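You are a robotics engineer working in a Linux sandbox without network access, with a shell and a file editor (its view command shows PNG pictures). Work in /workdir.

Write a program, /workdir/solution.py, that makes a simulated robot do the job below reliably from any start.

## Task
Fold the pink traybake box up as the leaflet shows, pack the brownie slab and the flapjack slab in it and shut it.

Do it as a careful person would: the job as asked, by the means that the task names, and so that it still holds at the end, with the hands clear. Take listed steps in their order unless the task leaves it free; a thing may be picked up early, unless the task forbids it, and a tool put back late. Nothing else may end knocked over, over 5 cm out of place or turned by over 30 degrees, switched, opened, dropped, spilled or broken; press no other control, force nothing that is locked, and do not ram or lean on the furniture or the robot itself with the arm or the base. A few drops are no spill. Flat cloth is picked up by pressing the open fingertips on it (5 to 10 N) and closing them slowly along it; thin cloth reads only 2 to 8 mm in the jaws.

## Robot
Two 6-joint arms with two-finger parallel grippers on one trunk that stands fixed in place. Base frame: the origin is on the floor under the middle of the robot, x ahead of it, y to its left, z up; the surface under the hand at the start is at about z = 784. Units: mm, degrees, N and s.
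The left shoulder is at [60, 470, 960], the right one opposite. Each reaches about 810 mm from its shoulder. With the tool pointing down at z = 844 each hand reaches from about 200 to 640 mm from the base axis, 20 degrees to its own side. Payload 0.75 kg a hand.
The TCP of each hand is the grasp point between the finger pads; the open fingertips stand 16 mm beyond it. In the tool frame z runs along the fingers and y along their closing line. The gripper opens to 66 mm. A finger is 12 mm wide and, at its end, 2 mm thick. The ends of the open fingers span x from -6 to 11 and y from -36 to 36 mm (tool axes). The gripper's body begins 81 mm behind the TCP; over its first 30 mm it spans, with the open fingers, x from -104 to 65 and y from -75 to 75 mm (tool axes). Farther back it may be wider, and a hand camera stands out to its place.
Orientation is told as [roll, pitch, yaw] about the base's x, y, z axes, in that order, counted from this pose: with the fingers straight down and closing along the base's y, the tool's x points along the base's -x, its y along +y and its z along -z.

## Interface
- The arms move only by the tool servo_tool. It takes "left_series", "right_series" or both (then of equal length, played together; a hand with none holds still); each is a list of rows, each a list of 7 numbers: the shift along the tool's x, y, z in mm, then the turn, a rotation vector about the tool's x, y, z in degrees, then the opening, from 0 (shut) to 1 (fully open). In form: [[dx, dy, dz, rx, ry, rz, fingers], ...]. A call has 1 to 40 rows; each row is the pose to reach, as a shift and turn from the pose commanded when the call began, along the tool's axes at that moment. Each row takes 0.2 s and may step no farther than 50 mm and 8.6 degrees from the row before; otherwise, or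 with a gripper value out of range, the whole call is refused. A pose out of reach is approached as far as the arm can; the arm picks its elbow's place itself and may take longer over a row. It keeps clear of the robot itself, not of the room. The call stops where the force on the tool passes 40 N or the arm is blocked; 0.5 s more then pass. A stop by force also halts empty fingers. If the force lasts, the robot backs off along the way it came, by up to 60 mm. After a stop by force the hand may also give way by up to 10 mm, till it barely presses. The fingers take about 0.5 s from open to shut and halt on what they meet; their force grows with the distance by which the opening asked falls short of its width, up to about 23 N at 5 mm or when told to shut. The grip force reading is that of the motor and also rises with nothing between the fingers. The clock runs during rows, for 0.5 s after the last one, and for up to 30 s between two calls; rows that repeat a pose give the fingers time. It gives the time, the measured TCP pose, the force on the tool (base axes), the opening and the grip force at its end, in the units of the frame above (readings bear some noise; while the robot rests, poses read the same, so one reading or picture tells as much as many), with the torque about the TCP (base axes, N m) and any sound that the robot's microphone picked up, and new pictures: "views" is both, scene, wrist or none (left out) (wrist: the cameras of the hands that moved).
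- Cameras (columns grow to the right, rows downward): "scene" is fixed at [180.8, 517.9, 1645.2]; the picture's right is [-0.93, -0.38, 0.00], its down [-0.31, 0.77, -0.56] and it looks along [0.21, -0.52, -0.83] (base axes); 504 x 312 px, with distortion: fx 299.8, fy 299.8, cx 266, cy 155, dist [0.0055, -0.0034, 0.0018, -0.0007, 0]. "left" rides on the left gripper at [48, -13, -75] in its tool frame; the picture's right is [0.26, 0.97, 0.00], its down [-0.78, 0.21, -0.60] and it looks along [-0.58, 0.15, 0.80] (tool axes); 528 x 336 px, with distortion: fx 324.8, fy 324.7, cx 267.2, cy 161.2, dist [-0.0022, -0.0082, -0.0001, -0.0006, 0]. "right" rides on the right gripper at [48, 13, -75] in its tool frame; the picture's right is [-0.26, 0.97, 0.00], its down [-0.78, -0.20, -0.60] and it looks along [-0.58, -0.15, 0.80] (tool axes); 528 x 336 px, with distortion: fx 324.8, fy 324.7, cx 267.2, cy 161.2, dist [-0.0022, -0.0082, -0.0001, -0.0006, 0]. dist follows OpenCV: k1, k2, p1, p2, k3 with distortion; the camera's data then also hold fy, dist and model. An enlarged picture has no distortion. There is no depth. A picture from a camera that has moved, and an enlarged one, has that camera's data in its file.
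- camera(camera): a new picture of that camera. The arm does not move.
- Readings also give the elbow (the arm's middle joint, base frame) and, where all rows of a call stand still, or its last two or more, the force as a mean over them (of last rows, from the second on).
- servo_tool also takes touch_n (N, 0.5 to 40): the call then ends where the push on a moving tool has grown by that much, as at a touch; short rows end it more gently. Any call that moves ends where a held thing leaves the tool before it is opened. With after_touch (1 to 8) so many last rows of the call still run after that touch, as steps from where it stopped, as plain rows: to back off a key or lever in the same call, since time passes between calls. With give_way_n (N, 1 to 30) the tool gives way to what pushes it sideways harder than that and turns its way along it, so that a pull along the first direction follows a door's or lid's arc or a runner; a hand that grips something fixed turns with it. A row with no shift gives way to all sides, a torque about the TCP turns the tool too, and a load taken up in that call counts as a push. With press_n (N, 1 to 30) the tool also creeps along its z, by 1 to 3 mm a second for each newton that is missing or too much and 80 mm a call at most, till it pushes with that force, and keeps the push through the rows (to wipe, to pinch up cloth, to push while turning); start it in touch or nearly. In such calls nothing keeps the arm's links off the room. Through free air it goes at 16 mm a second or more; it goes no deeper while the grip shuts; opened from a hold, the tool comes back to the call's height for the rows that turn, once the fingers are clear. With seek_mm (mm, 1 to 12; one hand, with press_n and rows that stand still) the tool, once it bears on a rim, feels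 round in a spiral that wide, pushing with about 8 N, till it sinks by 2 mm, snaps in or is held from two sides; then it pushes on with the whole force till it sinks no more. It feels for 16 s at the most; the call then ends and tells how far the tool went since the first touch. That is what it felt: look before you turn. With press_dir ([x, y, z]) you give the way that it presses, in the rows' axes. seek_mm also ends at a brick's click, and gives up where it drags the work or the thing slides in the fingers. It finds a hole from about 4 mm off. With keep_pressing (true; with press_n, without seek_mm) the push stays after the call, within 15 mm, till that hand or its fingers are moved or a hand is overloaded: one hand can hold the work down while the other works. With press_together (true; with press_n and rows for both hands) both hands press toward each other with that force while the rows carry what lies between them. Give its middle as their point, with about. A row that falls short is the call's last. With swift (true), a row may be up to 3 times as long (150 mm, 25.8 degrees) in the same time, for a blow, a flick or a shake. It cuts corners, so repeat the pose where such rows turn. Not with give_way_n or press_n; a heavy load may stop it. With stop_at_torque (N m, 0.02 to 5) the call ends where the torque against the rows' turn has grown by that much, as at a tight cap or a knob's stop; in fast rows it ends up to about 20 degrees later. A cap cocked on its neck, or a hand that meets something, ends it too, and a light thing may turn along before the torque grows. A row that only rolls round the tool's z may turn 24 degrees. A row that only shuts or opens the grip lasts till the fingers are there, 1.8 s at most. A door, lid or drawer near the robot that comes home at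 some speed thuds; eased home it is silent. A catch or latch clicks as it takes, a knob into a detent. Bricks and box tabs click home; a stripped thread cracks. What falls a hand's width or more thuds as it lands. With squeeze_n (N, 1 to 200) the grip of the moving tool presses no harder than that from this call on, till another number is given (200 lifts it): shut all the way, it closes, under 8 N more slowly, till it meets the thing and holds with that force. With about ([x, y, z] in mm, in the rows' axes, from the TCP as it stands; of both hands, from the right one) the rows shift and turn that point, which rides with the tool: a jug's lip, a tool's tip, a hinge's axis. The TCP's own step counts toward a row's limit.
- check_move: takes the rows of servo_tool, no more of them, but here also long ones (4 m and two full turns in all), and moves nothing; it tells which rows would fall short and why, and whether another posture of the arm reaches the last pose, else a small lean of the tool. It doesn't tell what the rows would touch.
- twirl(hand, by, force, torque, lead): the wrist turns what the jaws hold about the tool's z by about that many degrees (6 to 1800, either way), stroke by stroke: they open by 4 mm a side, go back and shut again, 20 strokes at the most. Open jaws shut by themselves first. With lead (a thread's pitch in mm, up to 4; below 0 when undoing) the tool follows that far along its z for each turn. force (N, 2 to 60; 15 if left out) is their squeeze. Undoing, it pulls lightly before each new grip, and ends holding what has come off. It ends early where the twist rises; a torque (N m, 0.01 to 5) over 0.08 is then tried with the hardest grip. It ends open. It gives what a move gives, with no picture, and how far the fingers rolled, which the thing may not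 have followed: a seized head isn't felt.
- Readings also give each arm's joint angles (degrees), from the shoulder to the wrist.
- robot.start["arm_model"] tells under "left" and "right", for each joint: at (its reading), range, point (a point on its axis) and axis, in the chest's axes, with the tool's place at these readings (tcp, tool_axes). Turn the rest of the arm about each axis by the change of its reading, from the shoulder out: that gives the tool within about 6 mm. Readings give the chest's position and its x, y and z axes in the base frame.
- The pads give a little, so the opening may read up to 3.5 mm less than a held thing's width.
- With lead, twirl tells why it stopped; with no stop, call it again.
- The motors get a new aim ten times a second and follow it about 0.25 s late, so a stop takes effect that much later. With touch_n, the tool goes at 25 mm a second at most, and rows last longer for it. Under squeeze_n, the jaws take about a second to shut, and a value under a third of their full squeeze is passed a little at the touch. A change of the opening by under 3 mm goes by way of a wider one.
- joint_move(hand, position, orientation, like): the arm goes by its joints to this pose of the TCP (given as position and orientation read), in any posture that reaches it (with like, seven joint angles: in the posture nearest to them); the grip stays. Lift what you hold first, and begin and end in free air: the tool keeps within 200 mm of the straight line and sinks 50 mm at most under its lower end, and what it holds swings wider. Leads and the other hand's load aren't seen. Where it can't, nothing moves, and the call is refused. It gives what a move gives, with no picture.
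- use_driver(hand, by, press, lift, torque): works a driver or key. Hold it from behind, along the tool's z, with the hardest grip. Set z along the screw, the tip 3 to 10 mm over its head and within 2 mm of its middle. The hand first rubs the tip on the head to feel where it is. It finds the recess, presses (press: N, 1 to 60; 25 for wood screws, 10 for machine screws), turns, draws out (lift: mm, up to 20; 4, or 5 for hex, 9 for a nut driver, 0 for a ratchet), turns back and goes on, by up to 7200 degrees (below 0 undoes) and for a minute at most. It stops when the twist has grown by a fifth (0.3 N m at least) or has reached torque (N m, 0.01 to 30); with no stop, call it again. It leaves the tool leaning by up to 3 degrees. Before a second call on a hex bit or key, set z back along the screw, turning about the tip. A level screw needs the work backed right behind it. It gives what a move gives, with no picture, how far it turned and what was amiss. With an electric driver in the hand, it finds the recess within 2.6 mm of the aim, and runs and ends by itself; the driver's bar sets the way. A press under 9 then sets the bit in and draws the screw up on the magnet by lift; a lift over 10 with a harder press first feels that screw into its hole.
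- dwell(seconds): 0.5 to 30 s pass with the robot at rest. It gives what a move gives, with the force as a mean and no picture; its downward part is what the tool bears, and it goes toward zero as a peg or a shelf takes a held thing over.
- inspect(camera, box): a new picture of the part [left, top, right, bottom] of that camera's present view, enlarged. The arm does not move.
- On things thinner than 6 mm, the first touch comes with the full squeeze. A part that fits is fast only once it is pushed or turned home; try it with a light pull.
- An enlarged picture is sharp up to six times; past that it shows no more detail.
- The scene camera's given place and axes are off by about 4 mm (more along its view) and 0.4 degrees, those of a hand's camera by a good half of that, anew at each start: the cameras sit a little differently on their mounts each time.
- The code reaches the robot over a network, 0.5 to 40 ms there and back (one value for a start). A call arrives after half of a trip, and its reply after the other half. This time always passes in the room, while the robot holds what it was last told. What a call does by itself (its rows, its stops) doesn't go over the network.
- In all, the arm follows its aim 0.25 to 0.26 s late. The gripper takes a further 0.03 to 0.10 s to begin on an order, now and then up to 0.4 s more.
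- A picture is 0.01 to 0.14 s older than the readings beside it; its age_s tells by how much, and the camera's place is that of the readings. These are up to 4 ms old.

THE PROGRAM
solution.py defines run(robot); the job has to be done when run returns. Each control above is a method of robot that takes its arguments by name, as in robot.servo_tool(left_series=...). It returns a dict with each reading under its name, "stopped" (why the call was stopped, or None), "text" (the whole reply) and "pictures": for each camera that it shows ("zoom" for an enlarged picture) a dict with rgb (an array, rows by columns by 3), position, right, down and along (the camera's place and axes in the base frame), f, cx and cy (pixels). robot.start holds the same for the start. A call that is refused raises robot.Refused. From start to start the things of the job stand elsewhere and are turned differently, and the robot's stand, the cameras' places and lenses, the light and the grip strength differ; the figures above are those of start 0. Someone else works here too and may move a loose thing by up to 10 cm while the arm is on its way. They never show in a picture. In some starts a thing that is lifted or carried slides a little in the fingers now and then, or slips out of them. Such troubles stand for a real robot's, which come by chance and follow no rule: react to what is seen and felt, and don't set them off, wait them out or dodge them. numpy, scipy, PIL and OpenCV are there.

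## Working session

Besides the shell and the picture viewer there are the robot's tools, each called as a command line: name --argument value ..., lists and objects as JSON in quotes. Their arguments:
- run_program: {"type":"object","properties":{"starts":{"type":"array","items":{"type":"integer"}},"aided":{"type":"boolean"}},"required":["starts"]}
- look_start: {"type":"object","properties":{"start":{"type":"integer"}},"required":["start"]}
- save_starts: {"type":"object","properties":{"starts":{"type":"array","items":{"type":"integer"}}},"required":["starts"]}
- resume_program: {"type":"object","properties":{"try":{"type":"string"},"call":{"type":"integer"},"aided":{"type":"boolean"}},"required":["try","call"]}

Start 0 reads:
clock: 0.0
left_position: [278.2, 77.6, 1074.3]
left_orientation: [0.8, 0.4, -0.2]
left_force: [-0.1, -0.1, 0.4]
left_wrist_torque: [0.04, -0.01, 0.02]
left_grip_width: 66.1
left_finger_force: 0.1
left_joint angles: [60.9, 19.6, 0.0, 60.5, 0.0, 100.8, 60.7]
left_elbow: [136.0, 333.0, 1222.9]
right_position: [376.0, -180.3, 989.2]
right_orientation: [-0.5, 0.6, 0.2]
right_force: [0.0, 0.4, 0.7]
right_wrist_torque: [-0.02, 0.01, -0.02]
right_grip_width: 66.1
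right_finger_force: 0.1
right_joint angles: [42.5, 15.0, 0.0, 83.8, 0.0, 82.1, 42.2]
right_elbow: [160.3, -379.1, 1234.0]
chest position: [-0.0, 0.0, 959.8]
chest axes: [[1.0, -0.0002, 0.0], [0.0002, 1.0, 0.0], [0.0, 0.0, 1.0]]
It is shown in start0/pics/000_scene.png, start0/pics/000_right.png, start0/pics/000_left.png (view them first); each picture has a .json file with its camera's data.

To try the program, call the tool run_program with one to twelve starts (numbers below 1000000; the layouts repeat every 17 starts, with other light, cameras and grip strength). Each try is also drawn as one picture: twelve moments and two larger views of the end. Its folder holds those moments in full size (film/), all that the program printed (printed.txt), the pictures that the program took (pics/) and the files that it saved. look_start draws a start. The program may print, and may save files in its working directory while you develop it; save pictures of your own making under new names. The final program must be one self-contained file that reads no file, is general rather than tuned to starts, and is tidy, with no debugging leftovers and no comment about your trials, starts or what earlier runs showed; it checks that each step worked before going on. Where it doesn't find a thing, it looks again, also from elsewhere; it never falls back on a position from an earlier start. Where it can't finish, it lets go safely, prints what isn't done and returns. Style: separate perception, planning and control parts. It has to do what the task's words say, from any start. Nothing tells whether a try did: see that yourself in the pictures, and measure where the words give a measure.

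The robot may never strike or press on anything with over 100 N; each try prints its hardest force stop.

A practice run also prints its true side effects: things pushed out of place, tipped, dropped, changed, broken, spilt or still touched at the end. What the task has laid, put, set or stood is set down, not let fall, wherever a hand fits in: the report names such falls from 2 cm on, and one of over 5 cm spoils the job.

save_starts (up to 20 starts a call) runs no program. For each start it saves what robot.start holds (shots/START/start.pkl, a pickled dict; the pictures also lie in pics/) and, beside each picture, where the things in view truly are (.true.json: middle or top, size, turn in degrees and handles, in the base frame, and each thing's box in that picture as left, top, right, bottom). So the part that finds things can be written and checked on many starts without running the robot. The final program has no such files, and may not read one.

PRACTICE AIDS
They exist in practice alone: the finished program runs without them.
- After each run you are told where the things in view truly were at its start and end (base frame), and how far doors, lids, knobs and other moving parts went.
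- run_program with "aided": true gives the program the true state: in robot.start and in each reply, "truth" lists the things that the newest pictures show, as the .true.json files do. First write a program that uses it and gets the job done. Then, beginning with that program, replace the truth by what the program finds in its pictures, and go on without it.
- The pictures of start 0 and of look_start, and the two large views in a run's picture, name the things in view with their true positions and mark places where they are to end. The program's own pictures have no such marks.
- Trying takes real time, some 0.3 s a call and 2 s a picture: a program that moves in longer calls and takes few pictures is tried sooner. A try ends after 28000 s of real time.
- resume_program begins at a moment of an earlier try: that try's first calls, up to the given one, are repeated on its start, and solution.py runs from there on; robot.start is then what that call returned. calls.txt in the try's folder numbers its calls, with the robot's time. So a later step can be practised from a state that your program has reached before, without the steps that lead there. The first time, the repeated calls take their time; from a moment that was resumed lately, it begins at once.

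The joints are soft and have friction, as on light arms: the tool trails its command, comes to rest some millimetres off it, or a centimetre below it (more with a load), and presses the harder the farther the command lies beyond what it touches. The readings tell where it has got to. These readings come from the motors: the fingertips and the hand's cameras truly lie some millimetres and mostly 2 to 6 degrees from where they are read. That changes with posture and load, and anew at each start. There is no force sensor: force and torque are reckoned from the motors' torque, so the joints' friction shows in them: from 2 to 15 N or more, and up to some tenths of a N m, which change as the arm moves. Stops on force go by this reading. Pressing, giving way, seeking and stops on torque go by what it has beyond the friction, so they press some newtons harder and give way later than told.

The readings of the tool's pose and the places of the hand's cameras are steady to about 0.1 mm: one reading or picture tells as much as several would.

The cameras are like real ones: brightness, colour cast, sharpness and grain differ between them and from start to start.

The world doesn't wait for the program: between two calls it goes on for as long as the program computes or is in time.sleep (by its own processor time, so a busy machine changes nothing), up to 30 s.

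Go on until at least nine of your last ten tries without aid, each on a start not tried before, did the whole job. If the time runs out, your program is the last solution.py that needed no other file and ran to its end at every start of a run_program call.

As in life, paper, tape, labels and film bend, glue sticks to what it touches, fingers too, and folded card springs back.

```bash
cd /workdir && ls -laR . | head -50 && cat start0/pics/*.json
```

```text
.:
total 16
drwxr-xr-x  4 agent agent 4096 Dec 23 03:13 .
drwxr-xr-x 22 root  root  4096 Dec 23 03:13 ..
drwxr-xr-x  2 agent agent 4096 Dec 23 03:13 pics
drwxr-xr-x  3 agent agent 4096 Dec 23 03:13 start0

./pics:
total 8
drwxr-xr-x 2 agent agent 4096 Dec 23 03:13 .
drwxr-xr-x 4 agent agent 4096 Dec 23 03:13 ..

./start0:
total 12
drwxr-xr-x 3 agent agent 4096 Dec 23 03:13 .
drwxr-xr-x 4 agent agent 4096 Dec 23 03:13 ..
drwxr-xr-x 2 agent agent 4096 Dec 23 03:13 pics

./start0/pics:
total 752
drwxr-xr-x 2 agent agent   4096 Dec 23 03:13 .
drwxr-xr-x 3 agent agent   4096 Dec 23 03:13 ..
-rw-r--r-- 1 agent agent    276 Jan  1  1970 000_left.json
-rw-r--r-- 1 agent agent 229513 Jan  1  1970 000_left.png
-rw-r--r-- 1 agent agent    280 Jan  1  1970 000_right.json
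-rw-r--r-- 1 agent agent 254354 Jan  1  1970 000_right.png
-rw-r--r-- 1 agent agent    275 Jan  1  1970 000_scene.json
-rw-r--r-- 1 agent agent 256629 Jan  1  1970 000_scene.png
{"position": [229.7, 63.8, 1149.8], "right": [-0.2531, 0.9672, 0.0166], "down": [0.7796, 0.1938, 0.5956], "along": [0.5729, 0.1638, -0.8031], "f": 324.8, "cx": 267.2, "cy": 161.2, "fy": 324.7, "dist": [-0.0022, -0.0082, -0.0001, -0.0006, 0], "model": "radial", "age_s": 0.047}{"position": [328.5, -168.0, 1063.7], "right": [0.2513, 0.9678, -0.0092], "down": [0.7819, -0.1974, 0.5914], "along": [0.5705, -0.1559, -0.8064], "f": 324.8, "cx": 267.2, "cy": 161.2, "fy": 324.7, "dist": [-0.0022, -0.0082, -0.0001, -0.0006, 0], "model": "radial", "age_s": 0.022}{"position": [180.8, 517.9, 1645.2], "right": [-0.9261, -0.3772, 0.0], "down": [-0.3131, 0.7685, -0.558], "along": [0.2105, -0.5167, -0.8299], "f": 299.8, "cx": 266.0, "cy": 155.0, "fy": 299.8, "dist": [0.0055, -0.0034, 0.0018, -0.0007, 0], "model": "radial", "age_s": 0.028}
```

View /workdir/start0/pics/000_scene.png

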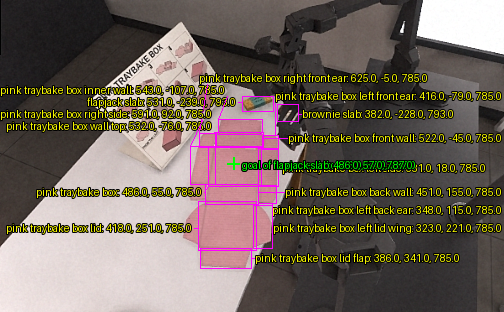

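View /workdir/start0/pics/000_right.png

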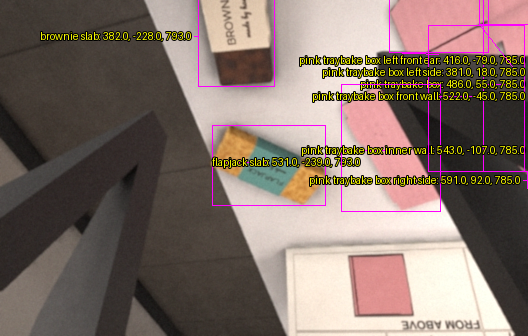

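View /workdir/start0/pics/000_left.png

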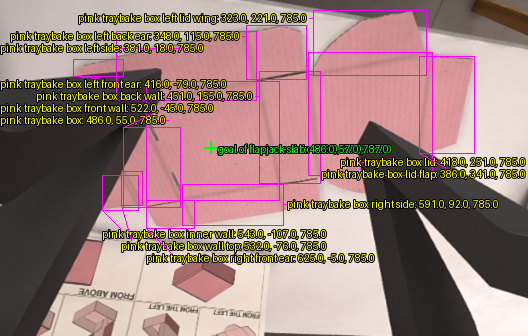

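save_starts --starts '[0,1,2,3,4,5,6,7,8,9,10,11,12,13,14,15,16]'

```text
shots/0: start.pkl, pics/000_scene.true.json, pics/000_right.true.json, pics/000_left.true.json
shots/1: start.pkl, pics/000_scene.true.json, pics/000_right.true.json, pics/000_left.true.json
shots/2: start.pkl, pics/000_scene.true.json, pics/000_right.true.json, pics/000_left.true.json
shots/3: start.pkl, pics/000_scene.true.json, pics/000_right.true.json, pics/000_left.true.json
shots/4: start.pkl, pics/000_scene.true.json, pics/000_right.true.json, pics/000_left.true.json
shots/5: start.pkl, pics/000_scene.true.json, pics/000_right.true.json, pics/000_left.true.json
shots/6: start.pkl, pics/000_scene.true.json, pics/000_right.true.json, pics/000_left.true.json
shots/7: start.pkl, pics/000_scene.true.json, pics/000_right.true.json, pics/000_left.true.json
shots/8: start.pkl, pics/000_scene.true.json, pics/000_right.true.json, pics/000_left.true.json
shots/9: start.pkl, pics/000_scene.true.json, pics/000_right.true.json, pics/000_left.true.json
shots/10: start.pkl, pics/000_scene.true.json, pics/000_right.true.json, pics/000_left.true.json
shots/11: start.pkl, pics/000_scene.true.json, pics/000_right.true.json, pics/000_left.true.json
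shots/12: start.pkl, pics/000_scene.true.json, pics/000_right.true.json, pics/000_left.true.json
shots/13: start.pkl, pics/000_scene.true.json, pics/000_right.true.json, pics/000_left.true.json
shots/14: start.pkl, pics/000_scene.true.json, pics/000_right.true.json, pics/000_left.true.json
shots/15: start.pkl, pics/000_scene.true.json, pics/000_right.true.json, pics/000_left.true.json
shots/16: start.pkl, pics/000_scene.true.json, pics/000_right.true.json, pics/000_left.true.json
```

```bash
cd /workdir && ls -R shots/0 && cat shots/0/pics/000_scene.true.json && python3 -c "
import pickle
d=pickle.load(open('shots/0/start.pkl','rb'))
for k,v in d.items():
    if k=='pictures':
        for c,p in v.items(): print(c,{a:(b.shape if a=='rgb' else b) for a,b in p.items()})
    else: print(k,':',v)
"; nproc; free -g; python3 -c "import cv2,scipy,numpy;print(cv2.__version__,scipy.__version__,numpy.__version__)"; pip list 2>/dev/null
```

```text
shots/0:
pics
start.pkl

shots/0/pics:
000_left.json
000_left.png
000_left.true.json
000_right.json
000_right.png
000_right.true.json
000_scene.json
000_scene.png
000_scene.true.json
{"time_s": 0.0, "things": [{"name": "pink traybake box", "centre": [486.0, 55.0, 785.0], "size": [163.0, 153.0, 3.0], "yaw": 19.0, "tilt": 0, "foot_top_z": [784.0, 787.0], "box": [208, 146, 261, 186]}, {"name": "brownie slab", "centre": [382.0, -228.0, 793.0], "size": [110.0, 46.0, 18.0], "yaw": 172.0, "tilt": 0, "foot_top_z": [784.0, 802.0], "box": [277, 104, 298, 121]}, {"name": "pink traybake box inside", "top": [486.0, 57.0, 787.0], "size": [136.0, 116.0], "yaw": 19.0}, {"name": "flapjack slab", "centre": [531.0, -239.0, 793.0], "size": [110.0, 46.0, 18.0], "yaw": -131.0, "tilt": 0, "foot_top_z": [784.0, 802.0], "box": [242, 96, 273, 111]}, {"name": "pink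 traybake box left front ear", "centre": [416.0, -79.0, 785.0], "handles": [[434.0, -96.0, 785.0]], "moves": "turns", "axis": [-0.94, -0.33, 0.0], "pivot": [405.0, -51.0, 785.0], "now": -0.0, "shut_open": [90.0, 0.0], "box": [262, 135, 278, 149]}, {"name": "pink traybake box inner wall", "centre": [543.0, -107.0, 785.0], "handles": [[550.0, -127.0, 785.0]], "moves": "turns", "axis": [-0.94, -0.33, 0.0], "pivot": [534.0, -79.0, 785.0], "now": -0.0, "shut_open": [90.0, 0.0], "box": [218, 119, 262, 132]}, {"name": "pink traybake box wall top", "centre": [532.0, -76.0, 785.0], "moves": "turns", "axis": [-0.94, -0.33, 0.0], "pivot": [531.0, -73.0, 785.0], "now": -0.0, "shut_open": [90.0, 0.0], "box": [218, 132, 261, 134]}, {"name": "pink traybake box front wall", "centre": [522.0, -45.0, 785.0], "moves": "turns", "axis": [-0.94, -0.33, 0.0], "pivot": [512.0, -17.0, 785.0], "now": -0.0, "shut_open": [90.0, 0.0], "box": [215, 132, 263, 147]}, {"name": "pink traybake box left side", "centre": [381.0, 18.0, 785.0], "moves": "turns", "axis": [-0.33, 0.94, 0.0], "pivot": [409.0, 28.0, 785.0], "now": -0.0, "shut_open": [90.0, 0.0], "box": [258, 148, 278, 186]}, {"name": "pink traybake box left back ear", "centre": [348.0, 115.0, 785.0], "handles": [[351.0, 140.0, 785.0]], "moves": "turns", "axis": [0.94, 0.33, 0.0], "pivot": [357.0, 87.0, 785.0], "now": 0.0, "shut_open": [90.0, 0.0], "box": [258, 185, 276, 203]}, {"name": "pink traybake box left lid wing", "centre": [323.0, 221.0, 785.0], "handles": [[299.0, 228.0, 785.0]], "moves": "turns", "axis": [-0.33, 0.94, 0.0], "pivot": [345.0, 225.0, 785.0], "now": 0.0, "shut_open": [90.0, 0.0], "box": [253, 205, 272, 248]}, {"name": "pink traybake box back wall", "centre": [451.0, 155.0, 785.0], "moves": "turns", "axis": [0.94, 0.33, 0.0],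 "pivot": [461.0, 127.0, 785.0], "now": -0.0, "shut_open": [90.0, 0.0], "box": [205, 184, 258, 204]}, {"name": "pink traybake box lid", "centre": [418.0, 251.0, 785.0], "moves": "turns", "axis": [0.94, 0.33, 0.0], "pivot": [441.0, 183.0, 785.0], "now": 0.0, "shut_open": [90.0, 0.0], "box": [198, 201, 256, 250]}, {"name": "pink traybake box right front ear", "centre": [625.0, -5.0, 785.0], "handles": [[629.0, -28.0, 785.0]], "moves": "turns", "axis": [-0.94, -0.33, 0.0], "pivot": [616.0, 23.0, 785.0], "now": -0.0, "shut_open": [90.0, 0.0], "box": [199, 133, 216, 147]}, {"name": "pink traybake box lid flap", "centre": [386.0, 341.0, 785.0], "handles": [[380.0, 359.0, 785.0]], "moves": "turns", "axis": [0.94, 0.33, 0.0], "pivot": [394.0, 318.0, 785.0], "now": 0.0, "shut_open": [90.0, 0.0], "box": [200, 248, 251, 268]}, {"name": "pink traybake box right side", "centre": [591.0, 92.0, 785.0], "moves": "turns", "axis": [0.33, -0.94, 0.0], "pivot": [563.0, 82.0, 785.0], "now": -0.0, "shut_open": [90.0, 0.0], "box": [190, 146, 215, 184]}]}stopped : None
text : clock: 0.0
left_position: [278.2, 77.6, 1074.3]
left_orientation: [0.8, 0.4, -0.2]
left_force: [-0.1, -0.1, 0.4]
left_wrist_torque: [0.04, -0.01, 0.02]
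left_grip_width: 66.1
left_finger_force: 0.1
left_joint angles: [60.9, 19.6, 0.0, 60.5, 0.0, 100.8, 60.7]
left_elbow: [136.0, 333.0, 1222.9]
right_position: [376.0, -180.3, 989.2]
right_orientation: [-0.5, 0.6, 0.2]
right_force: [0.0, 0.4, 0.7]
right_wrist_torque: [-0.02, 0.01, -0.02]
right_grip_width: 66.1
right_finger_force: 0.1
right_joint angles: [42.5, 15.0, 0.0, 83.8, 0.0, 82.1, 42.2]
right_elbow: [160.3, -379.1, 1234.0]
chest position: [-0.0, 0.0, 959.8]
chest axes: [[1.0, -0.0002, 0.0], [0.0002, 1.0, 0.0], [0.0, 0.0, 1.0]]
clock : 0.0
left_position : [278.2, 77.6, 1074.3]
left_orientation : [0.8, 0.4, -0.2]
left_force : [-0.1, -0.1, 0.4]
left_wrist_torque : [0.04, -0.01, 0.02]
left_grip_width : 66.1
left_finger_force : 0.1
left_joint angles : [60.9, 19.6, 0.0, 60.5, 0.0, 100.8, 60.7]
left_elbow : [136.0, 333.0, 1222.9]
right_position : [376.0, -180.3, 989.2]
right_orientation : [-0.5, 0.6, 0.2]
right_force : [0.0, 0.4, 0.7]
right_wrist_torque : [-0.02, 0.01, -0.02]
right_grip_width : 66.1
right_finger_force : 0.1
right_joint angles : [42.5, 15.0, 0.0, 83.8, 0.0, 82.1, 42.2]
right_elbow : [160.3, -379.1, 1234.0]
chest position : [-0.0, 0.0, 959.8]
chest axes : [[1.0, -0.0002, 0.0], [0.0002, 1.0, 0.0], [0.0, 0.0, 1.0]]
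scene {'position': array([ 180.8,  517.9, 1645.2]), 'right': array([-0.9261, -0.3772,  0.    ]), 'down': array([-0.3131,  0.7685, -0.558 ]), 'along': array([ 0.2105, -0.5167, -0.8299]), 'f': 299.8, 'cx': 266.0, 'cy': 155.0, 'fy': 299.8, 'dist': array([ 0.0055, -0.0034,  0.0018, -0.0007,  0.    ]), 'model': 'radial', 'age_s': 0.028, 'rgb': (312, 504, 3)}
right {'position': array([ 328.5, -168. , 1063.7]), 'right': array([ 0.2513,  0.9678, -0.0092]), 'down': array([ 0.7819, -0.1974,  0.5914]), 'along': array([ 0.5705, -0.1559, -0.8064]), 'f': 324.8, 'cx': 267.2, 'cy': 161.2, 'fy': 324.7, 'dist': array([-0.0022, -0.0082, -0.0001, -0.0006,  0.    ]), 'model': 'radial', 'age_s': 0.022, 'rgb': (336, 528, 3)}
left {'position': array([ 229.7,   63.8, 1149.8]), 'right': array([-0.2531,  0.9672,  0.0166]), 'down': array([0.7796, 0.1938, 0.5956]), 'along': array([ 0.5729,  0.1638, -0.8031]), 'f': 324.8, 'cx': 267.2, 'cy': 161.2, 'fy': 324.7, 'dist': array([-0.0022, -0.0082, -0.0001, -0.0006,  0.    ]), 'model': 'radial', 'age_s': 0.047, 'rgb': (336, 528, 3)}
arm_model : {'left': {'at': [60.92, 19.57, 0.0, 60.52, -0.01, 100.83, 60.69], 'range': [[-175.0, 175.0], [-104.0, 70.0], [0.0, 0.0], [2.0, 178.0], [-175.0, 175.0], [-105.0, 126.0], [-175.0, 175.0]], 'point': [[60.0, 470.0, -48.0], [60.0, 470.0, 0.0], [60.0, 470.0, 0.0], [136.1, 333.1, 262.7], [231.9, 160.9, 297.1], [279.7, 74.8, 314.3], [278.9, 76.3, 209.6]], 'axis': [[0.0, 0.0, -1.0], [0.874, 0.486, 0.0], [0.0, 0.0, 0.0], [0.874, 0.486, 0.0], [-0.4788, 0.8609, -0.1721], [0.8739, 0.486, 0.0002], [0.0076, -0.0141, 0.9999]], 'slides': [False, False, False, False, False, False, False], 'tcp': [278.3, 77.7, 114.6], 'tool_axes': [[-1.0, 0.0032, 0.0069], [0.0033, 0.9999, 0.014], [-0.0068, 0.0141, -0.9999]]}, 'right': {'at': [42.52, 14.99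, 0.0, 83.75, 0.04, 82.07, 42.23], 'range': [[-175.0, 175.0], [-104.0, 70.0], [0.0, 0.0], [2.0, 178.0], [-175.0, 175.0], [-105.0, 126.0], [-175.0, 175.0]], 'point': [[60.0, -470.0, -48.1], [60.0, -470.0, 0.0], [60.0, -470.0, 0.0], [159.6, -378.7, 274.4], [305.3, -245.1, 244.0], [378.1, -178.3, 228.8], [377.0, -179.2, 124.0]], 'axis': [[0.0, 0.0, 1.0], [-0.6758, 0.7371, 0.0], [0.0, 0.0, 0.0], [-0.6758, 0.7371, 0.0], [0.7285, 0.668, -0.152], [-0.6757, 0.7371, 0.0007], [-0.011, -0.0091, -0.9999]], 'slides': [False, False, False, False, False, False, False], 'tcp': [376.0, -180.1, 29.1], 'tool_axes': [[-0.9999, -0.0041, 0.0102], [-0.0042, 1.0, -0.009], [-0.0102, -0.0091, -0.9999]]}}
2
               total        used        free      shared  buff/cache   available
Mem:               3           0           3           0           0           3
Swap:              0           0           0
4.12.0 1.16.1 2.3.5
```

```bash
cd /workdir && python3 -c "
import pickle,json,numpy as np,cv2
ims=[]
for s in range(17):
    d=pickle.load(open(f'shots/{s}/start.pkl','rb'))
    T={}
    for c in ['scene','left','right']:
        for t in json.load(open(f'shots/{s}/pics/000_{c}.true.json'))['things']: T[t['name']]=t
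    b=T['pink traybake box']
    print(s,b['centre'],b['size'],b['yaw'],[ (T[n]['centre'],T[n]['size'],T[n]['yaw']) for n in ['brownie slab','flapjack slab'] if n in T], d['pictures']['scene']['position'], d['left_position'],d['right_position'], len(T))
    im=d['pictures']['scene']['rgb'].copy()
    cv2.putText(im,str(s),(5,20),0,0.7,(255,255,0),2)
    ims.append(im)
    print('   ',[ (c,p['rgb'].shape,p['f']) for c,p in d['pictures'].items()])
ims.append(ims[0]*0)
for k in range(2):
    cv2.imwrite(f'pics/all{k}.png',np.vstack([np.hstack(ims[9*k+3*i:9*k+3*i+3]) for i in range(3)])[:,:,::-1])
names=set()
for s in range(17):
    for c in ['scene','left','right']:
        for t in json.load(open(f'shots/{s}/pics/000_{c}.true.json'))['things']: names.add(t['name'])
print(names)
"
```

```text
0 [486.0, 55.0, 785.0] [163.0, 153.0, 3.0] 19.0 [([382.0, -228.0, 793.0], [110.0, 46.0, 18.0], 172.0), ([531.0, -239.0, 793.0], [110.0, 46.0, 18.0], -131.0)] [ 180.8  517.9 1645.2] [278.2, 77.6, 1074.3] [376.0, -180.3, 989.2] 16
    [('scene', (312, 504, 3), 299.8), ('right', (336, 528, 3), 324.8), ('left', (336, 528, 3), 324.8)]
1 [423.0, 185.0, 785.0] [163.0, 153.0, 3.0] -28.0 [([377.0, -137.0, 793.0], [110.0, 46.0, 18.0], -18.0), ([548.0, -92.0, 793.0], [110.0, 46.0, 18.0], 26.0)] [  75.2 -860.8 2096. ] [351.3, 226.9, 1042.0] [358.0, -673.8, 984.0] 16
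    [('scene', (312, 504, 3), 434.7), ('right', (336, 528, 3), 324.8), ('left', (336, 528, 3), 324.8)]
2 [366.0, 107.0, 785.0] [163.0, 153.0, 3.0] 7.0 [([353.0, -156.0, 793.0], [110.0, 46.0, 18.0], 9.0), ([516.0, -170.0, 793.0], [110.0, 46.0, 18.0], -22.0)] [  59.6 -681.3 1824.6] [324.6, 138.1, 988.7] [323.9, -716.4, 980.5] 16
    [('scene', (312, 504, 3), 434.7), ('right', (336, 528, 3), 324.8), ('left', (336, 528, 3), 324.8)]
3 [488.0, 165.0, 785.0] [163.0, 153.0, 3.0] 7.0 [([420.0, -198.0, 793.0], [110.0, 46.0, 18.0], -69.0), ([669.0, -210.0, 793.0], [110.0, 46.0, 18.0], -129.0)] [-174.9 -854.2 1995.1] [326.9, 133.8, 990.6] [334.4, -708.0, 1042.5] 16
    [('scene', (312, 504, 3), 434.7), ('right', (336, 528, 3), 324.8), ('left', (336, 528, 3), 324.8)]
4 [433.0, 104.0, 785.0] [163.0, 153.0, 3.0] -10.0 [([402.0, -182.0, 793.0], [110.0, 46.0, 18.0], -17.0), ([556.0, -166.0, 793.0], [110.0, 46.0, 18.0], 112.0)] [ 175.6  693.3 1570.6] [332.6, 118.6, 1052.3] [321.7, -720.6, 1029.8] 16
    [('scene', (312, 504, 3), 298.1), ('right', (336, 528, 3), 324.8), ('left', (336, 528, 3), 324.8)]
5 [383.0, 44.0, 785.0] [163.0, 153.0, 3.0] -20.0 [([400.0, -236.0, 793.0], [110.0, 46.0, 18.0], 171.0), ([558.0, -186.0, 793.0], [110.0, 46.0, 18.0], -142.0)] [ 308.7  681.7 1522.8] [346.1, 67.7, 989.1] [323.1, -265.0, 1118.5] 16
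    [('scene', (312, 504, 3), 320.8), ('right', (336, 528, 3), 324.8), ('left', (336, 528, 3), 324.8)]
6 [369.0, 133.0, 785.0] [163.0, 153.0, 3.0] -10.0 [([342.0, -185.0, 793.0], [110.0, 46.0, 18.0], 34.0), ([477.0, -157.0, 793.0], [110.0, 46.0, 18.0], -172.0)] [-108.1 -293.5 1528.3] [334.3, 113.5, 1040.2] [360.4, -210.5, 1058.4] 16
    [('scene', (312, 504, 3), 432.4), ('right', (336, 528, 3), 324.8), ('left', (336, 528, 3), 324.8)]
7 [369.0, 90.0, 785.0] [163.0, 153.0, 3.0] -27.0 [([280.0, -239.0, 793.0], [110.0, 46.0, 18.0], -98.0), ([533.0, -222.0, 793.0], [110.0, 46.0, 18.0], -16.0)] [  93.8 -439.5 1673.4] [343.4, 79.2, 1042.3] [433.7, -347.4, 1027.2] 16
    [('scene', (312, 504, 3), 322.8), ('right', (336, 528, 3), 324.8), ('left', (336, 528, 3), 324.8)]
8 [370.0, 144.0, 785.0] [163.0, 153.0, 3.0] -6.0 [([328.0, -135.0, 793.0], [110.0, 46.0, 18.0], 177.0), ([547.0, -148.0, 793.0], [110.0, 46.0, 18.0], 0.0)] [ 153.6  769.7 1516.2] [325.6, 135.4, 990.7] [326.1, -715.7, 1024.2] 16
    [('scene', (312, 504, 3), 322.6), ('right', (336, 528, 3), 324.8), ('left', (336, 528, 3), 324.8)]
9 [421.0, 159.0, 785.0] [163.0, 153.0, 3.0] -17.0 [([616.0, -102.0, 793.0], [110.0, 46.0, 18.0], -138.0)] [-114.6 -760.6 1601.3] [413.7, 286.9, 1037.8] [349.5, -686.4, 999.2] 16
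    [('scene', (312, 504, 3), 408.8), ('right', (336, 528, 3), 324.8), ('left', (336, 528, 3), 324.8)]
10 [381.0, -2.0, 785.0] [163.0, 153.0, 3.0] 2.0 [([262.0, -198.0, 793.0], [110.0, 46.0, 18.0], 76.0), ([554.0, -204.0, 793.0], [110.0, 46.0, 18.0], -17.0)] [-403.7 -438.3 1886. ] [346.6, 61.3, 1008.8] [403.9, -328.2, 1054.7] 16
    [('scene', (312, 504, 3), 434.7), ('right', (336, 528, 3), 324.8), ('left', (336, 528, 3), 324.8)]
11 [455.0, 19.0, 785.0] [163.0, 153.0, 3.0] -4.0 [([311.0, -239.0, 793.0], [110.0, 46.0, 18.0], 87.0), ([487.0, -266.0, 793.0], [110.0, 46.0, 18.0], -16.0)] [-135.6 -443.5 1513.9] [278.8, 74.6, 1072.1] [389.0, -302.7, 1055.4] 16
    [('scene', (312, 504, 3), 434.7), ('right', (336, 528, 3), 324.8), ('left', (336, 528, 3), 324.8)]
12 [472.0, 204.0, 785.0] [163.0, 153.0, 3.0] 31.0 [([359.0, -60.0, 793.0], [110.0, 46.0, 18.0], 11.0), ([492.0, -80.0, 793.0], [110.0, 46.0, 18.0], 17.0)] [ 198.7  184.7 1825.1] [395.1, 315.2, 1075.5] [349.8, -38.3, 987.3] 16
    [('scene', (312, 504, 3), 310.8), ('right', (336, 528, 3), 324.8), ('left', (336, 528, 3), 324.8)]
13 [423.0, 193.0, 785.0] [163.0, 153.0, 3.0] -2.0 [([308.0, -47.0, 793.0], [110.0, 46.0, 18.0], 98.0), ([595.0, -38.0, 793.0], [110.0, 46.0, 18.0], -132.0)] [-162.3 -725.9 1591.1] [325.2, 262.9, 1090.1] [374.7, -652.2, 1062.9] 16
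    [('scene', (312, 504, 3), 434.7), ('right', (336, 528, 3), 324.8), ('left', (336, 528, 3), 324.8)]
14 [383.0, 103.0, 785.0] [163.0, 153.0, 3.0] -12.0 [([419.0, -192.0, 793.0], [110.0, 46.0, 18.0], 17.0), ([585.0, -175.0, 793.0], [110.0, 46.0, 18.0], 48.0)] [  29.9 -386.6 1621.4] [324.5, 139.2, 989.3] [370.9, -190.6, 1020.8] 16
    [('scene', (312, 504, 3), 408.0), ('right', (336, 528, 3), 324.8), ('left', (336, 528, 3), 324.8)]
15 [439.0, 98.0, 785.0] [163.0, 153.0, 3.0] -8.0 [([360.0, -165.0, 793.0], [110.0, 46.0, 18.0], 13.0), ([609.0, -148.0, 793.0], [110.0, 46.0, 18.0], -152.0)] [-198.5 -291.9 1477.4] [320.7, 148.3, 1036.0] [378.2, -175.7, 988.5] 16
    [('scene', (312, 504, 3), 434.7), ('right', (336, 528, 3), 324.8), ('left', (336, 528, 3), 324.8)]
16 [464.0, 130.0, 785.0] [163.0, 153.0, 3.0] 36.0 [([349.0, -106.0, 793.0], [110.0, 46.0, 18.0], -64.0), ([648.0, -100.0, 793.0], [110.0, 46.0, 18.0], 64.0)] [ 332.   825.  1492.3] [307.7, 172.9, 1089.5] [323.0, -141.6, 1048.8] 16
    [('scene', (312, 504, 3), 329.1), ('right', (336, 528, 3), 324.8), ('left', (336, 528, 3), 324.8)]
{'pink traybake box inside', 'pink traybake box right front ear', 'pink traybake box right lid wing', 'pink traybake box left front ear', 'pink traybake box front wall', 'pink traybake box right back ear', 'pink traybake box left lid wing', 'pink traybake box inner wall', 'pink traybake box left back ear', 'pink traybake box right side', 'pink traybake box lid', 'pink traybake box back wall', 'pink traybake box', 'flapjack slab', 'pink traybake box wall top', 'brownie slab', 'pink traybake box left side', 'pink traybake box lid flap'}
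```

View /workdir/pics/all0.png

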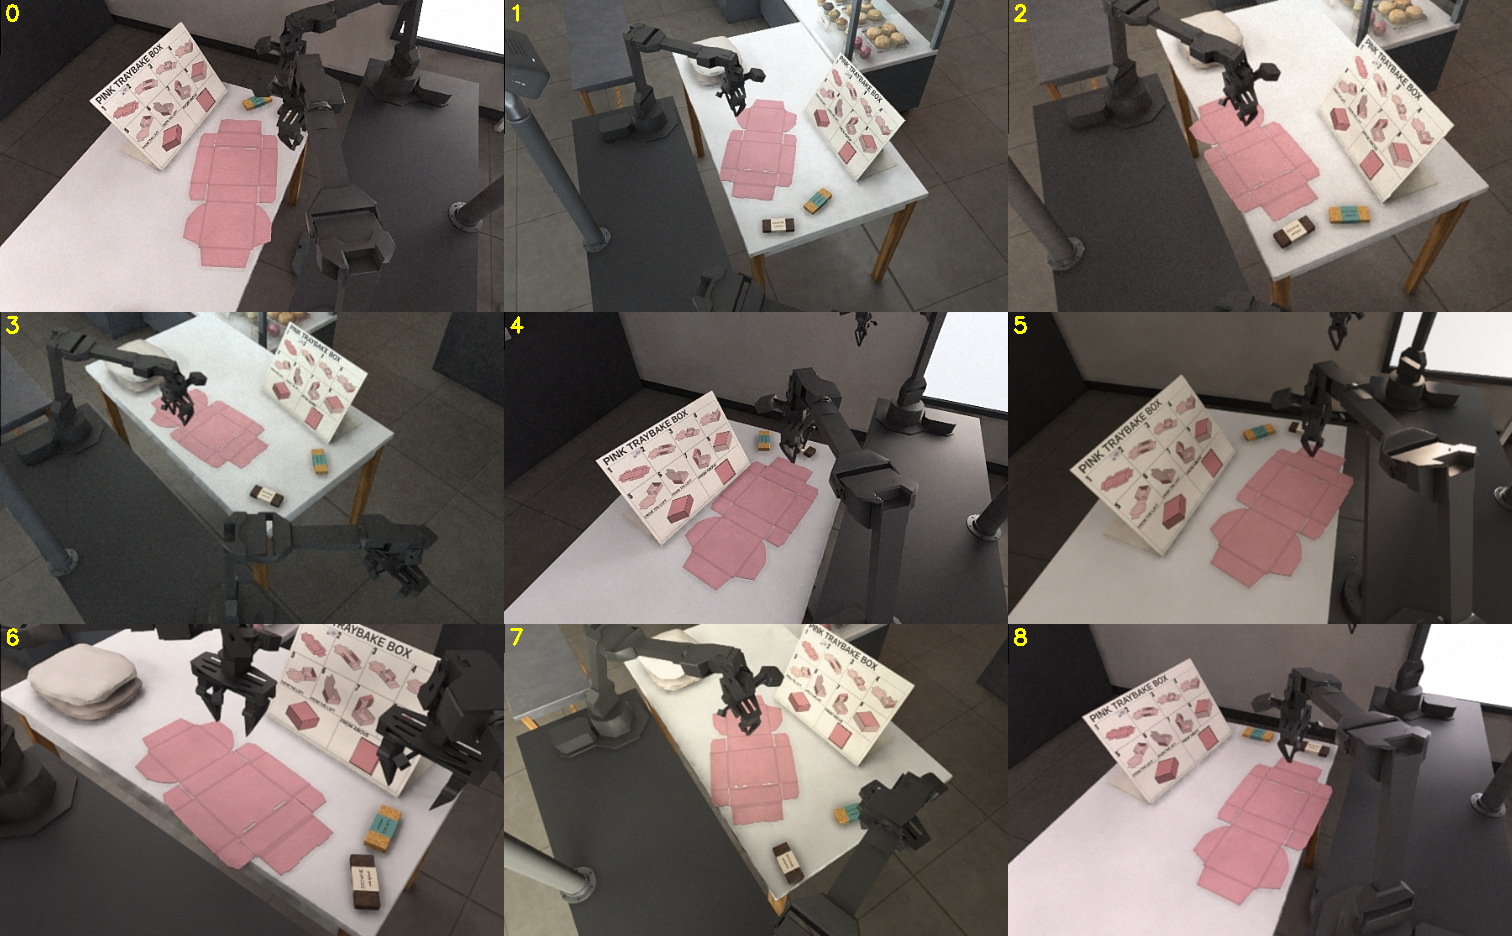

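View /workdir/pics/all1.png

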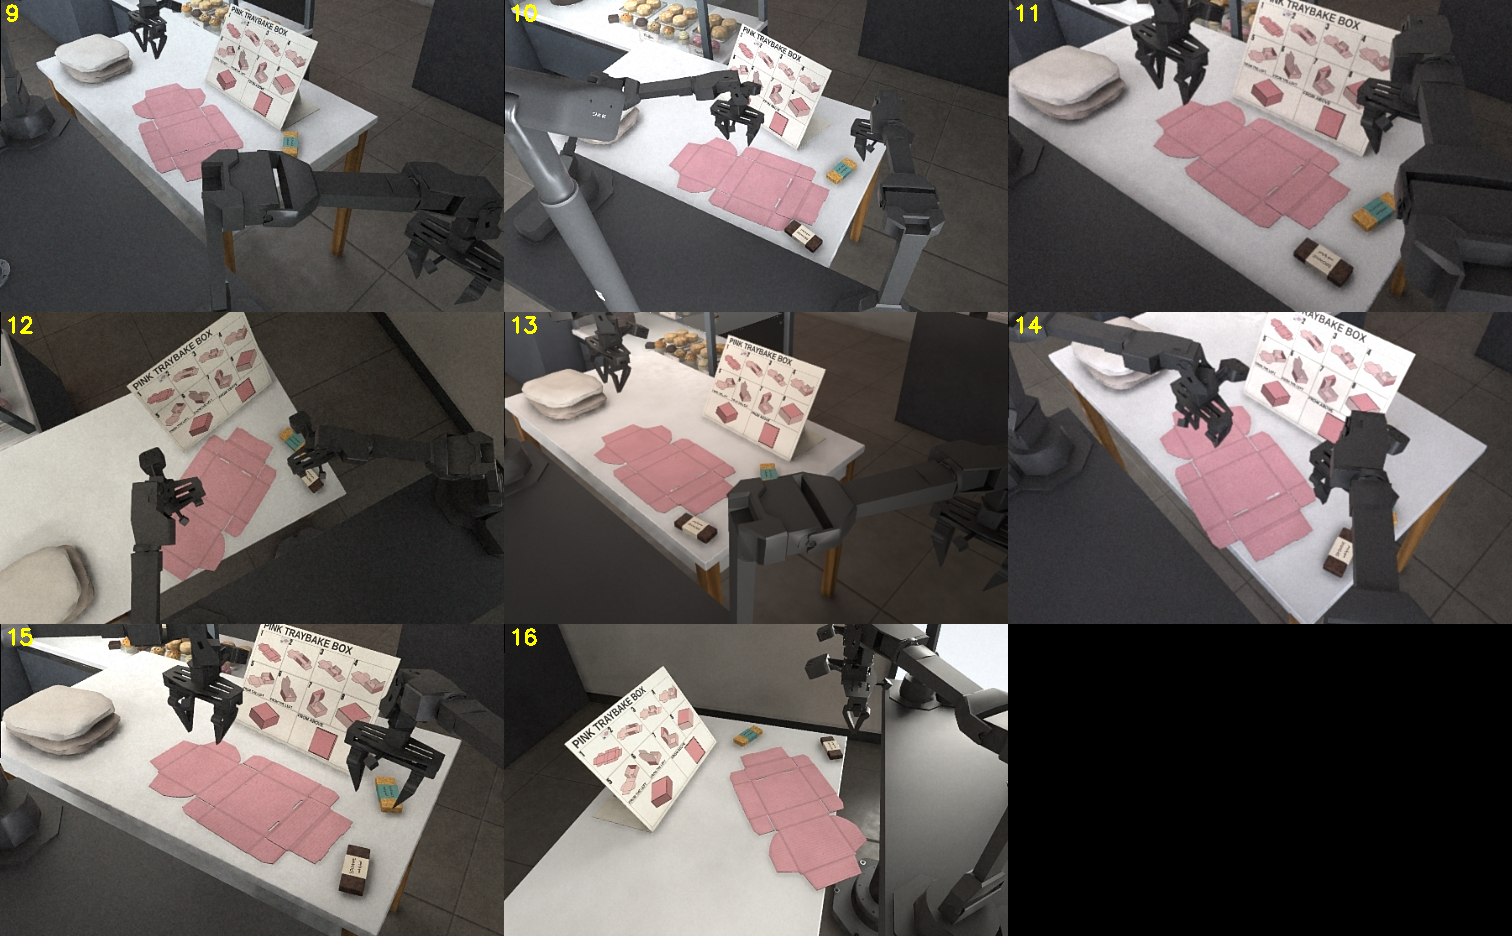

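```bash
cd /workdir && cat > solution.py <<'EOF'
import numpy as np
def run(robot):
    print(robot.start.get('truth'))
    r=robot.inspect(camera='scene',box=[185,15,335,155]); print(r['text'], {k:v for k,v in r['pictures']['zoom'].items() if k!='rgb'}, r['pictures']['zoom']['rgb'].shape)
    r=robot.joint_move(hand='left',position=[450,190,1080],orientation=[0,-25,-15]); print(r['text'])
    r=robot.camera(camera='left')
    r=robot.camera(camera='scene')
    print(r.get('truth'))
    for b in ([130,0,270,100],[250,0,390,100],[130,80,270,180],[250,80,390,180],[130,160,270,260],[250,160,390,260]):
        r=robot.inspect(camera='left',box=b)
    print(dir(robot))
EOF
```

```text
(no output)
```

run_program --starts '[13]' --aided true

```text
start 13: the program ran to its end; ended at 2 s after 10 calls; force stops 0; side effects: none; picture: runs/002_start13/film.png
truly, at the start (base frame, mm): pink traybake box middle [423.0, 193.0, 785.0], turned -2.0 degrees; brownie slab middle [308.0, -47.0, 793.0], turned 98.0 degrees; pink traybake box inside top [423.0, 195.0, 787.0], turned -2.0 degrees; flapjack slab middle [595.0, -38.0, 793.0], turned -132.0 degrees; pink traybake box left back ear middle [315.0, 299.0, 785.0], turned to 0.0 degrees (shut 90.0, open 0.0); pink traybake box left side middle [312.0, 196.0, 785.0], turned to -0.0 degrees (shut 90.0, open 0.0); pink traybake box back wall middle [426.0, 299.0, 785.0], turned to -0.0 degrees (shut 90.0, open 0.0); pink traybake box left lid wing middle [330.0, 407.0, 785.0], turned to 0.0 degrees (shut 90.0, open 0.0); pink traybake box lid middle [429.0, 400.0, 785.0], turned to 0.0 degrees (shut 90.0, open 0.0); pink traybake box left front ear middle [309.0, 94.0, 785.0], turned to -0.0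 degrees (shut 90.0, open 0.0); pink traybake box front wall middle [420.0, 87.0, 785.0], turned to -0.0 degrees (shut 90.0, open 0.0); pink traybake box right back ear middle [537.0, 292.0, 785.0], turned to 0.0 degrees (shut 90.0, open 0.0); pink traybake box right side middle [534.0, 190.0, 785.0], turned to -0.0 degrees (shut 90.0, open 0.0); pink traybake box wall top middle [419.0, 54.0, 785.0], turned to -0.0 degrees (shut 90.0, open 0.0); pink traybake box right lid wing middle [529.0, 401.0, 785.0], turned to 0.0 degrees (shut 90.0, open 0.0); pink traybake box lid flap middle [432.0, 496.0, 785.0], turned to 0.0 degrees (shut 90.0, open 0.0)
truly, at the end (base frame, mm): pink traybake box middle [423.0, 193.0, 785.0], turned -2.0 degrees; brownie slab middle [308.0, -47.0, 793.0], turned 98.0 degrees; pink traybake box inside top [423.0, 195.0, 787.0], turned -2.0 degrees; flapjack slab middle [595.0, -38.0, 793.0], turned -132.0 degrees; pink traybake box right side middle [534.0, 190.0, 785.0], turned to -0.0 degrees (shut 90.0, open 0.0); pink traybake box back wall middle [426.0, 299.0, 785.0], turned to -0.0 degrees (shut 90.0, open 0.0); pink traybake box front wall middle [420.0, 87.0, 785.0], turned to -0.0 degrees (shut 90.0, open 0.0); pink traybake box right back ear middle [537.0, 292.0, 785.0], turned to 0.0 degrees (shut 90.0, open 0.0); pink traybake box right front ear middle [531.0, 87.0, 785.0], turned to -0.0 degrees (shut 90.0, open 0.0); pink traybake box left side middle [312.0, 196.0, 785.0], turned to -0.0 degrees (shut 90.0, open 0.0); pink traybake box wall top middle [419.0, 54.0, 785.0], turned to -0.0 degrees (shut 90.0, open 0.0); pink traybake box left back ear middle [315.0, 299.0, 785.0], turned to 0.0 degrees (shut 90.0,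 open 0.0); pink traybake box left front ear middle [309.0, 94.0, 785.0], turned to -0.0 degrees (shut 90.0, open 0.0); pink traybake box inner wall middle [418.0, 22.0, 785.0], turned to -0.0 degrees (shut 90.0, open 0.0); pink traybake box lid middle [429.0, 400.0, 785.0], turned to 0.0 degrees (shut 90.0, open 0.0); pink traybake box right lid wing middle [529.0, 401.0, 785.0], turned to 0.0 degrees (shut 90.0, open 0.0)
truly, parts that move: pink traybake box left back ear turns from 90 (shut) to 0 (open) degrees: 0 at the start, 0 to 0 on the way, 0 at the end; pink traybake box left side turns from 90 (shut) to 0 (open) degrees: -0 at the start, -0 to -0 on the way, -0 at the end; pink traybake box back wall turns from 90 (shut) to 0 (open) degrees: -0 at the start, -0 to -0 on the way, -0 at the end; pink traybake box left lid wing turns from 90 (shut) to 0 (open) degrees: 0 at the start, 0 to 0 on the way, 0 at the end; pink traybake box lid turns from 90 (shut) to 0 (open) degrees: 0 at the start, 0 to 0 on the way, 0 at the end; pink traybake box left front ear turns from 90 (shut) to 0 (open) degrees: -0 at the start, -0 to -0 on the way, -0 at the end; pink traybake box front wall turns from 90 (shut) to 0 (open) degrees: -0 at the start, -0 to -0 on the way, -0 at the end; pink traybake box right back ear turns from 90 (shut) to 0 (open) degrees: 0 at the start, 0 to 0 on the way, 0 at the end
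s': 'turns', 'axis': [-1.0, 0.03, 0.0], 'pivot': [421.0, 116.0, 785.0], 'now': -0.0, 'shut_open': [90.0, 0.0]}, {'name': 'pink traybake box right back ear', 'centre': [537.0, 292.0, 785.0], 'handles': [[534.0, 315.0, 785.0]], 'moves': 'turns', 'axis': [1.0, -0.03, 0.0], 'pivot': [537.0, 263.0, 785.0], 'now': 0.0, 'shut_open': [90.0, 0.0]}, {'name': 'pink traybake box right front ear', 'centre': [531.0, 87.0, 785.0], 'handles': [[526.0, 65.0, 785.0]], 'moves': 'turns', 'axis': [-1.0, 0.03, 0.0], 'pivot': [533.0, 117.0, 785.0], 'now': -0.0, 'shut_open': [90.0, 0.0]}, {'name': 'pink traybake box left side', 'centre': [312.0, 196.0, 785.0], 'moves': 'turns', 'axis': [0.03, 1.0, 0.0], 'pivot': [342.0, 195.0, 785.0], 'now': -0.0, 'shut_open': [90.0, 0.0]}, {'name': 'pink traybake box wall top', 'centre': [419.0, 54.0, 785.0], 'moves': 'turns', 'axis': [-1.0, 0.03, 0.0], 'pivot': [419.0, 58.0, 785.0], 'now': -0.0, 'shut_open': [90.0, 0.0]}, {'name': 'pink traybake box left back ear', 'centre': [315.0, 299.0, 785.0], 'handles': [[327.0, 321.0, 785.0]], 'moves': 'turns', 'axis': [1.0, -0.03, 0.0], 'pivot': [314.0, 269.0, 785.0], 'now': 0.0, 'shut_open': [90.0, 0.0]}, {'name': 'pink traybake box left front ear', 'centre': [309.0, 94.0, 785.0], 'handles': [[320.0, 71.0, 785.0]], 'moves': 'turns', 'axis': [-1.0, 0.03, 0.0], 'pivot': [309.0, 123.0, 785.0], 'now': -0.0, 'shut_open': [90.0, 0.0]}, {'name': 'pink traybake box inner wall', 'centre': [418.0, 22.0, 785.0], 'handles': [[418.0, 0.0, 785.0]], 'moves': 'turns', 'axis': [-1.0, 0.03, 0.0], 'pivot': [419.0, 51.0, 785.0], 'now': -0.0, 'shut_open': [90.0, 0.0]}, {'name': 'pink traybake box lid', 'centre': [429.0, 400.0, 785.0], 'moves': 'turns', 'axis': [1.0, -0.03, 0.0], 'pivot': [427.0, 329.0, 785.0], 'now': 0.0, 'shut_open': [90.0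, 0.0]}, {'name': 'pink traybake box right lid wing', 'centre': [529.0, 401.0, 785.0], 'handles': [[550.0, 415.0, 785.0]], 'moves': 'turns', 'axis': [-0.03, -1.0, 0.0], 'pivot': [506.0, 398.0, 785.0], 'now': 0.0, 'shut_open': [90.0, 0.0]}]
['Refused', '__class__', '__delattr__', '__dict__', '__dir__', '__doc__', '__eq__', '__firstlineno__', '__format__', '__ge__', '__getattr__', '__getattribute__', '__getstate__', '__gt__', '__hash__', '__init__', '__init_subclass__', '__le__', '__lt__', '__module__', '__ne__', '__new__', '__reduce__', '__reduce_ex__', '__repr__', '__setattr__', '__sizeof__', '__static_attributes__', '__str__', '__subclasshook__', '__weakref__', '_answer', '_n', 'start']
```

```bash
cd /workdir && ls -R runs/002_start13 && cat runs/002_start13/calls.txt && cut -c1-600 runs/002_start13/printed.txt | head -60
```

```text
runs/002_start13:
calls.txt
film
film.png
pics
printed.txt
solution.py

runs/002_start13/film:
00_0s.png
01_0s.png
02_0s.png
03_1s.png
04_1s.png
05_1s.png
06_1s.png
07_1s.png
08_1s.png
09_2s.png
10_2s.png
11_2s.png

runs/002_start13/pics:
000_left.json
000_left.png
000_right.json
000_right.png
000_scene.json
000_scene.png
001_zoom.json
001_zoom.png
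003_left.json
003_left.png
004_scene.json
004_scene.png
005_zoom.json
005_zoom.png
006_zoom.json
006_zoom.png
007_zoom.json
007_zoom.png
008_zoom.json
008_zoom.png
009_zoom.json
009_zoom.png
010_zoom.json
010_zoom.png
1 0.1 s inspect
2 1.3 s joint_move
3 1.4 s camera
4 1.4 s camera
5 1.4 s inspect
6 1.5 s inspect
7 1.5 s inspect
8 1.6 s inspect
9 1.6 s inspect
10 1.6 s inspect
[{'name': 'pink traybake box', 'centre': [423.0, 193.0, 785.0], 'size': [163.0, 153.0, 3.0], 'yaw': -2.0, 'tilt': 0, 'foot_top_z': [784.0, 787.0]}, {'name': 'brownie slab', 'centre': [308.0, -47.0, 793.0], 'size': [110.0, 46.0, 18.0], 'yaw': 98.0, 'tilt': 0, 'foot_top_z': [784.0, 802.0]}, {'name': 'pink traybake box inside', 'top': [423.0, 195.0, 787.0], 'size': [136.0, 116.0], 'yaw': -2.0}, {'name': 'flapjack slab', 'centre': [595.0, -38.0, 793.0], 'size': [110.0, 46.0, 18.0], 'yaw': -132.0, 'tilt': 0, 'foot_top_z': [784.0, 802.0]}, {'name': 'pink traybake box left back ear', 'centre': [315.0
2.23 times; it has an f, cx and cy of its own {'position': array([-162.3, -725.9, 1591.1]), 'right': array([ 0.6729, -0.7397,  0.    ]), 'down': array([-0.4413, -0.4015, -0.8025]), 'along': array([ 0.5936,  0.54  , -0.5966]), 'f': 969.2, 'cx': 265.2, 'cy': 312.5, 'age_s': 0.096} (313, 504, 3)
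clock: 1.3
left_position: [447.0, 192.4, 1071.0]
left_orientation: [0.5, -23.5, -15.1]
left_force: [-3.7, 2.1, -2.5]
left_wrist_torque: [0.03, 0.09, 0.02]
left_grip_width: 65.9
left_finger_force: 0.2
left_joint angles: [39.9, 8.6, 0.0, 80.2, -10.8, 70.3, 26.7]
left_elbow: [138.9, 404.0, 1247.9]
right_position: [374.8, -652.3, 1063.0]
right_orientation: [0.8, 1.3, -0.2]
right_force: [0.2, 0.1, 0.1]
right_wrist_torque: [0.02, 0.06, -0.03]
right_grip_width: 65.9
right_finger_force: 0.1
right_joint angles: [-30.1, 1.8, 0.0, 87.2, 0.0, 92.5, -29.9]
right_elbow: [119.9, -505.0, 1258.2]
chest position: [0.1, -0.1, 960.0]
chest axes: [[1.0, 0.0, 0.0], [0.0, 1.0, 0.0], [0.0, 0.0, 1.0]]
[{'name': 'pink traybake box', 'centre': [423.0, 193.0, 785.0], 'size': [163.0, 153.0, 3.0], 'yaw': -2.0, 'tilt': 0, 'foot_top_z': [784.0, 787.0]}, {'name': 'brownie slab', 'centre': [308.0, -47.0, 793.0], 'size': [110.0, 46.0, 18.0], 'yaw': 98.0, 'tilt': 0, 'foot_top_z': [784.0, 802.0]}, {'name': 'pink traybake box inside', 'top': [423.0, 195.0, 787.0], 'size': [136.0, 116.0], 'yaw': -2.0}, {'name': 'flapjack slab', 'centre': [595.0, -38.0, 793.0], 'size': [110.0, 46.0, 18.0], 'yaw': -132.0, 'tilt': 0, 'foot_top_z': [784.0, 802.0]}, {'name': 'pink traybake box right side', 'centre': [534.0, 1
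['Refused', '__class__', '__delattr__', '__dict__', '__dir__', '__doc__', '__eq__', '__firstlineno__', '__format__', '__ge__', '__getattr__', '__getattribute__', '__getstate__', '__gt__', '__hash__', '__init__', '__init_subclass__', '__le__', '__lt__', '__module__', '__ne__', '__new__', '__reduce__', '__reduce_ex__', '__repr__', '__setattr__', '__sizeof__', '__static_attributes__', '__str__', '__subclasshook__', '__weakref__', '_answer', '_n', 'start']
```

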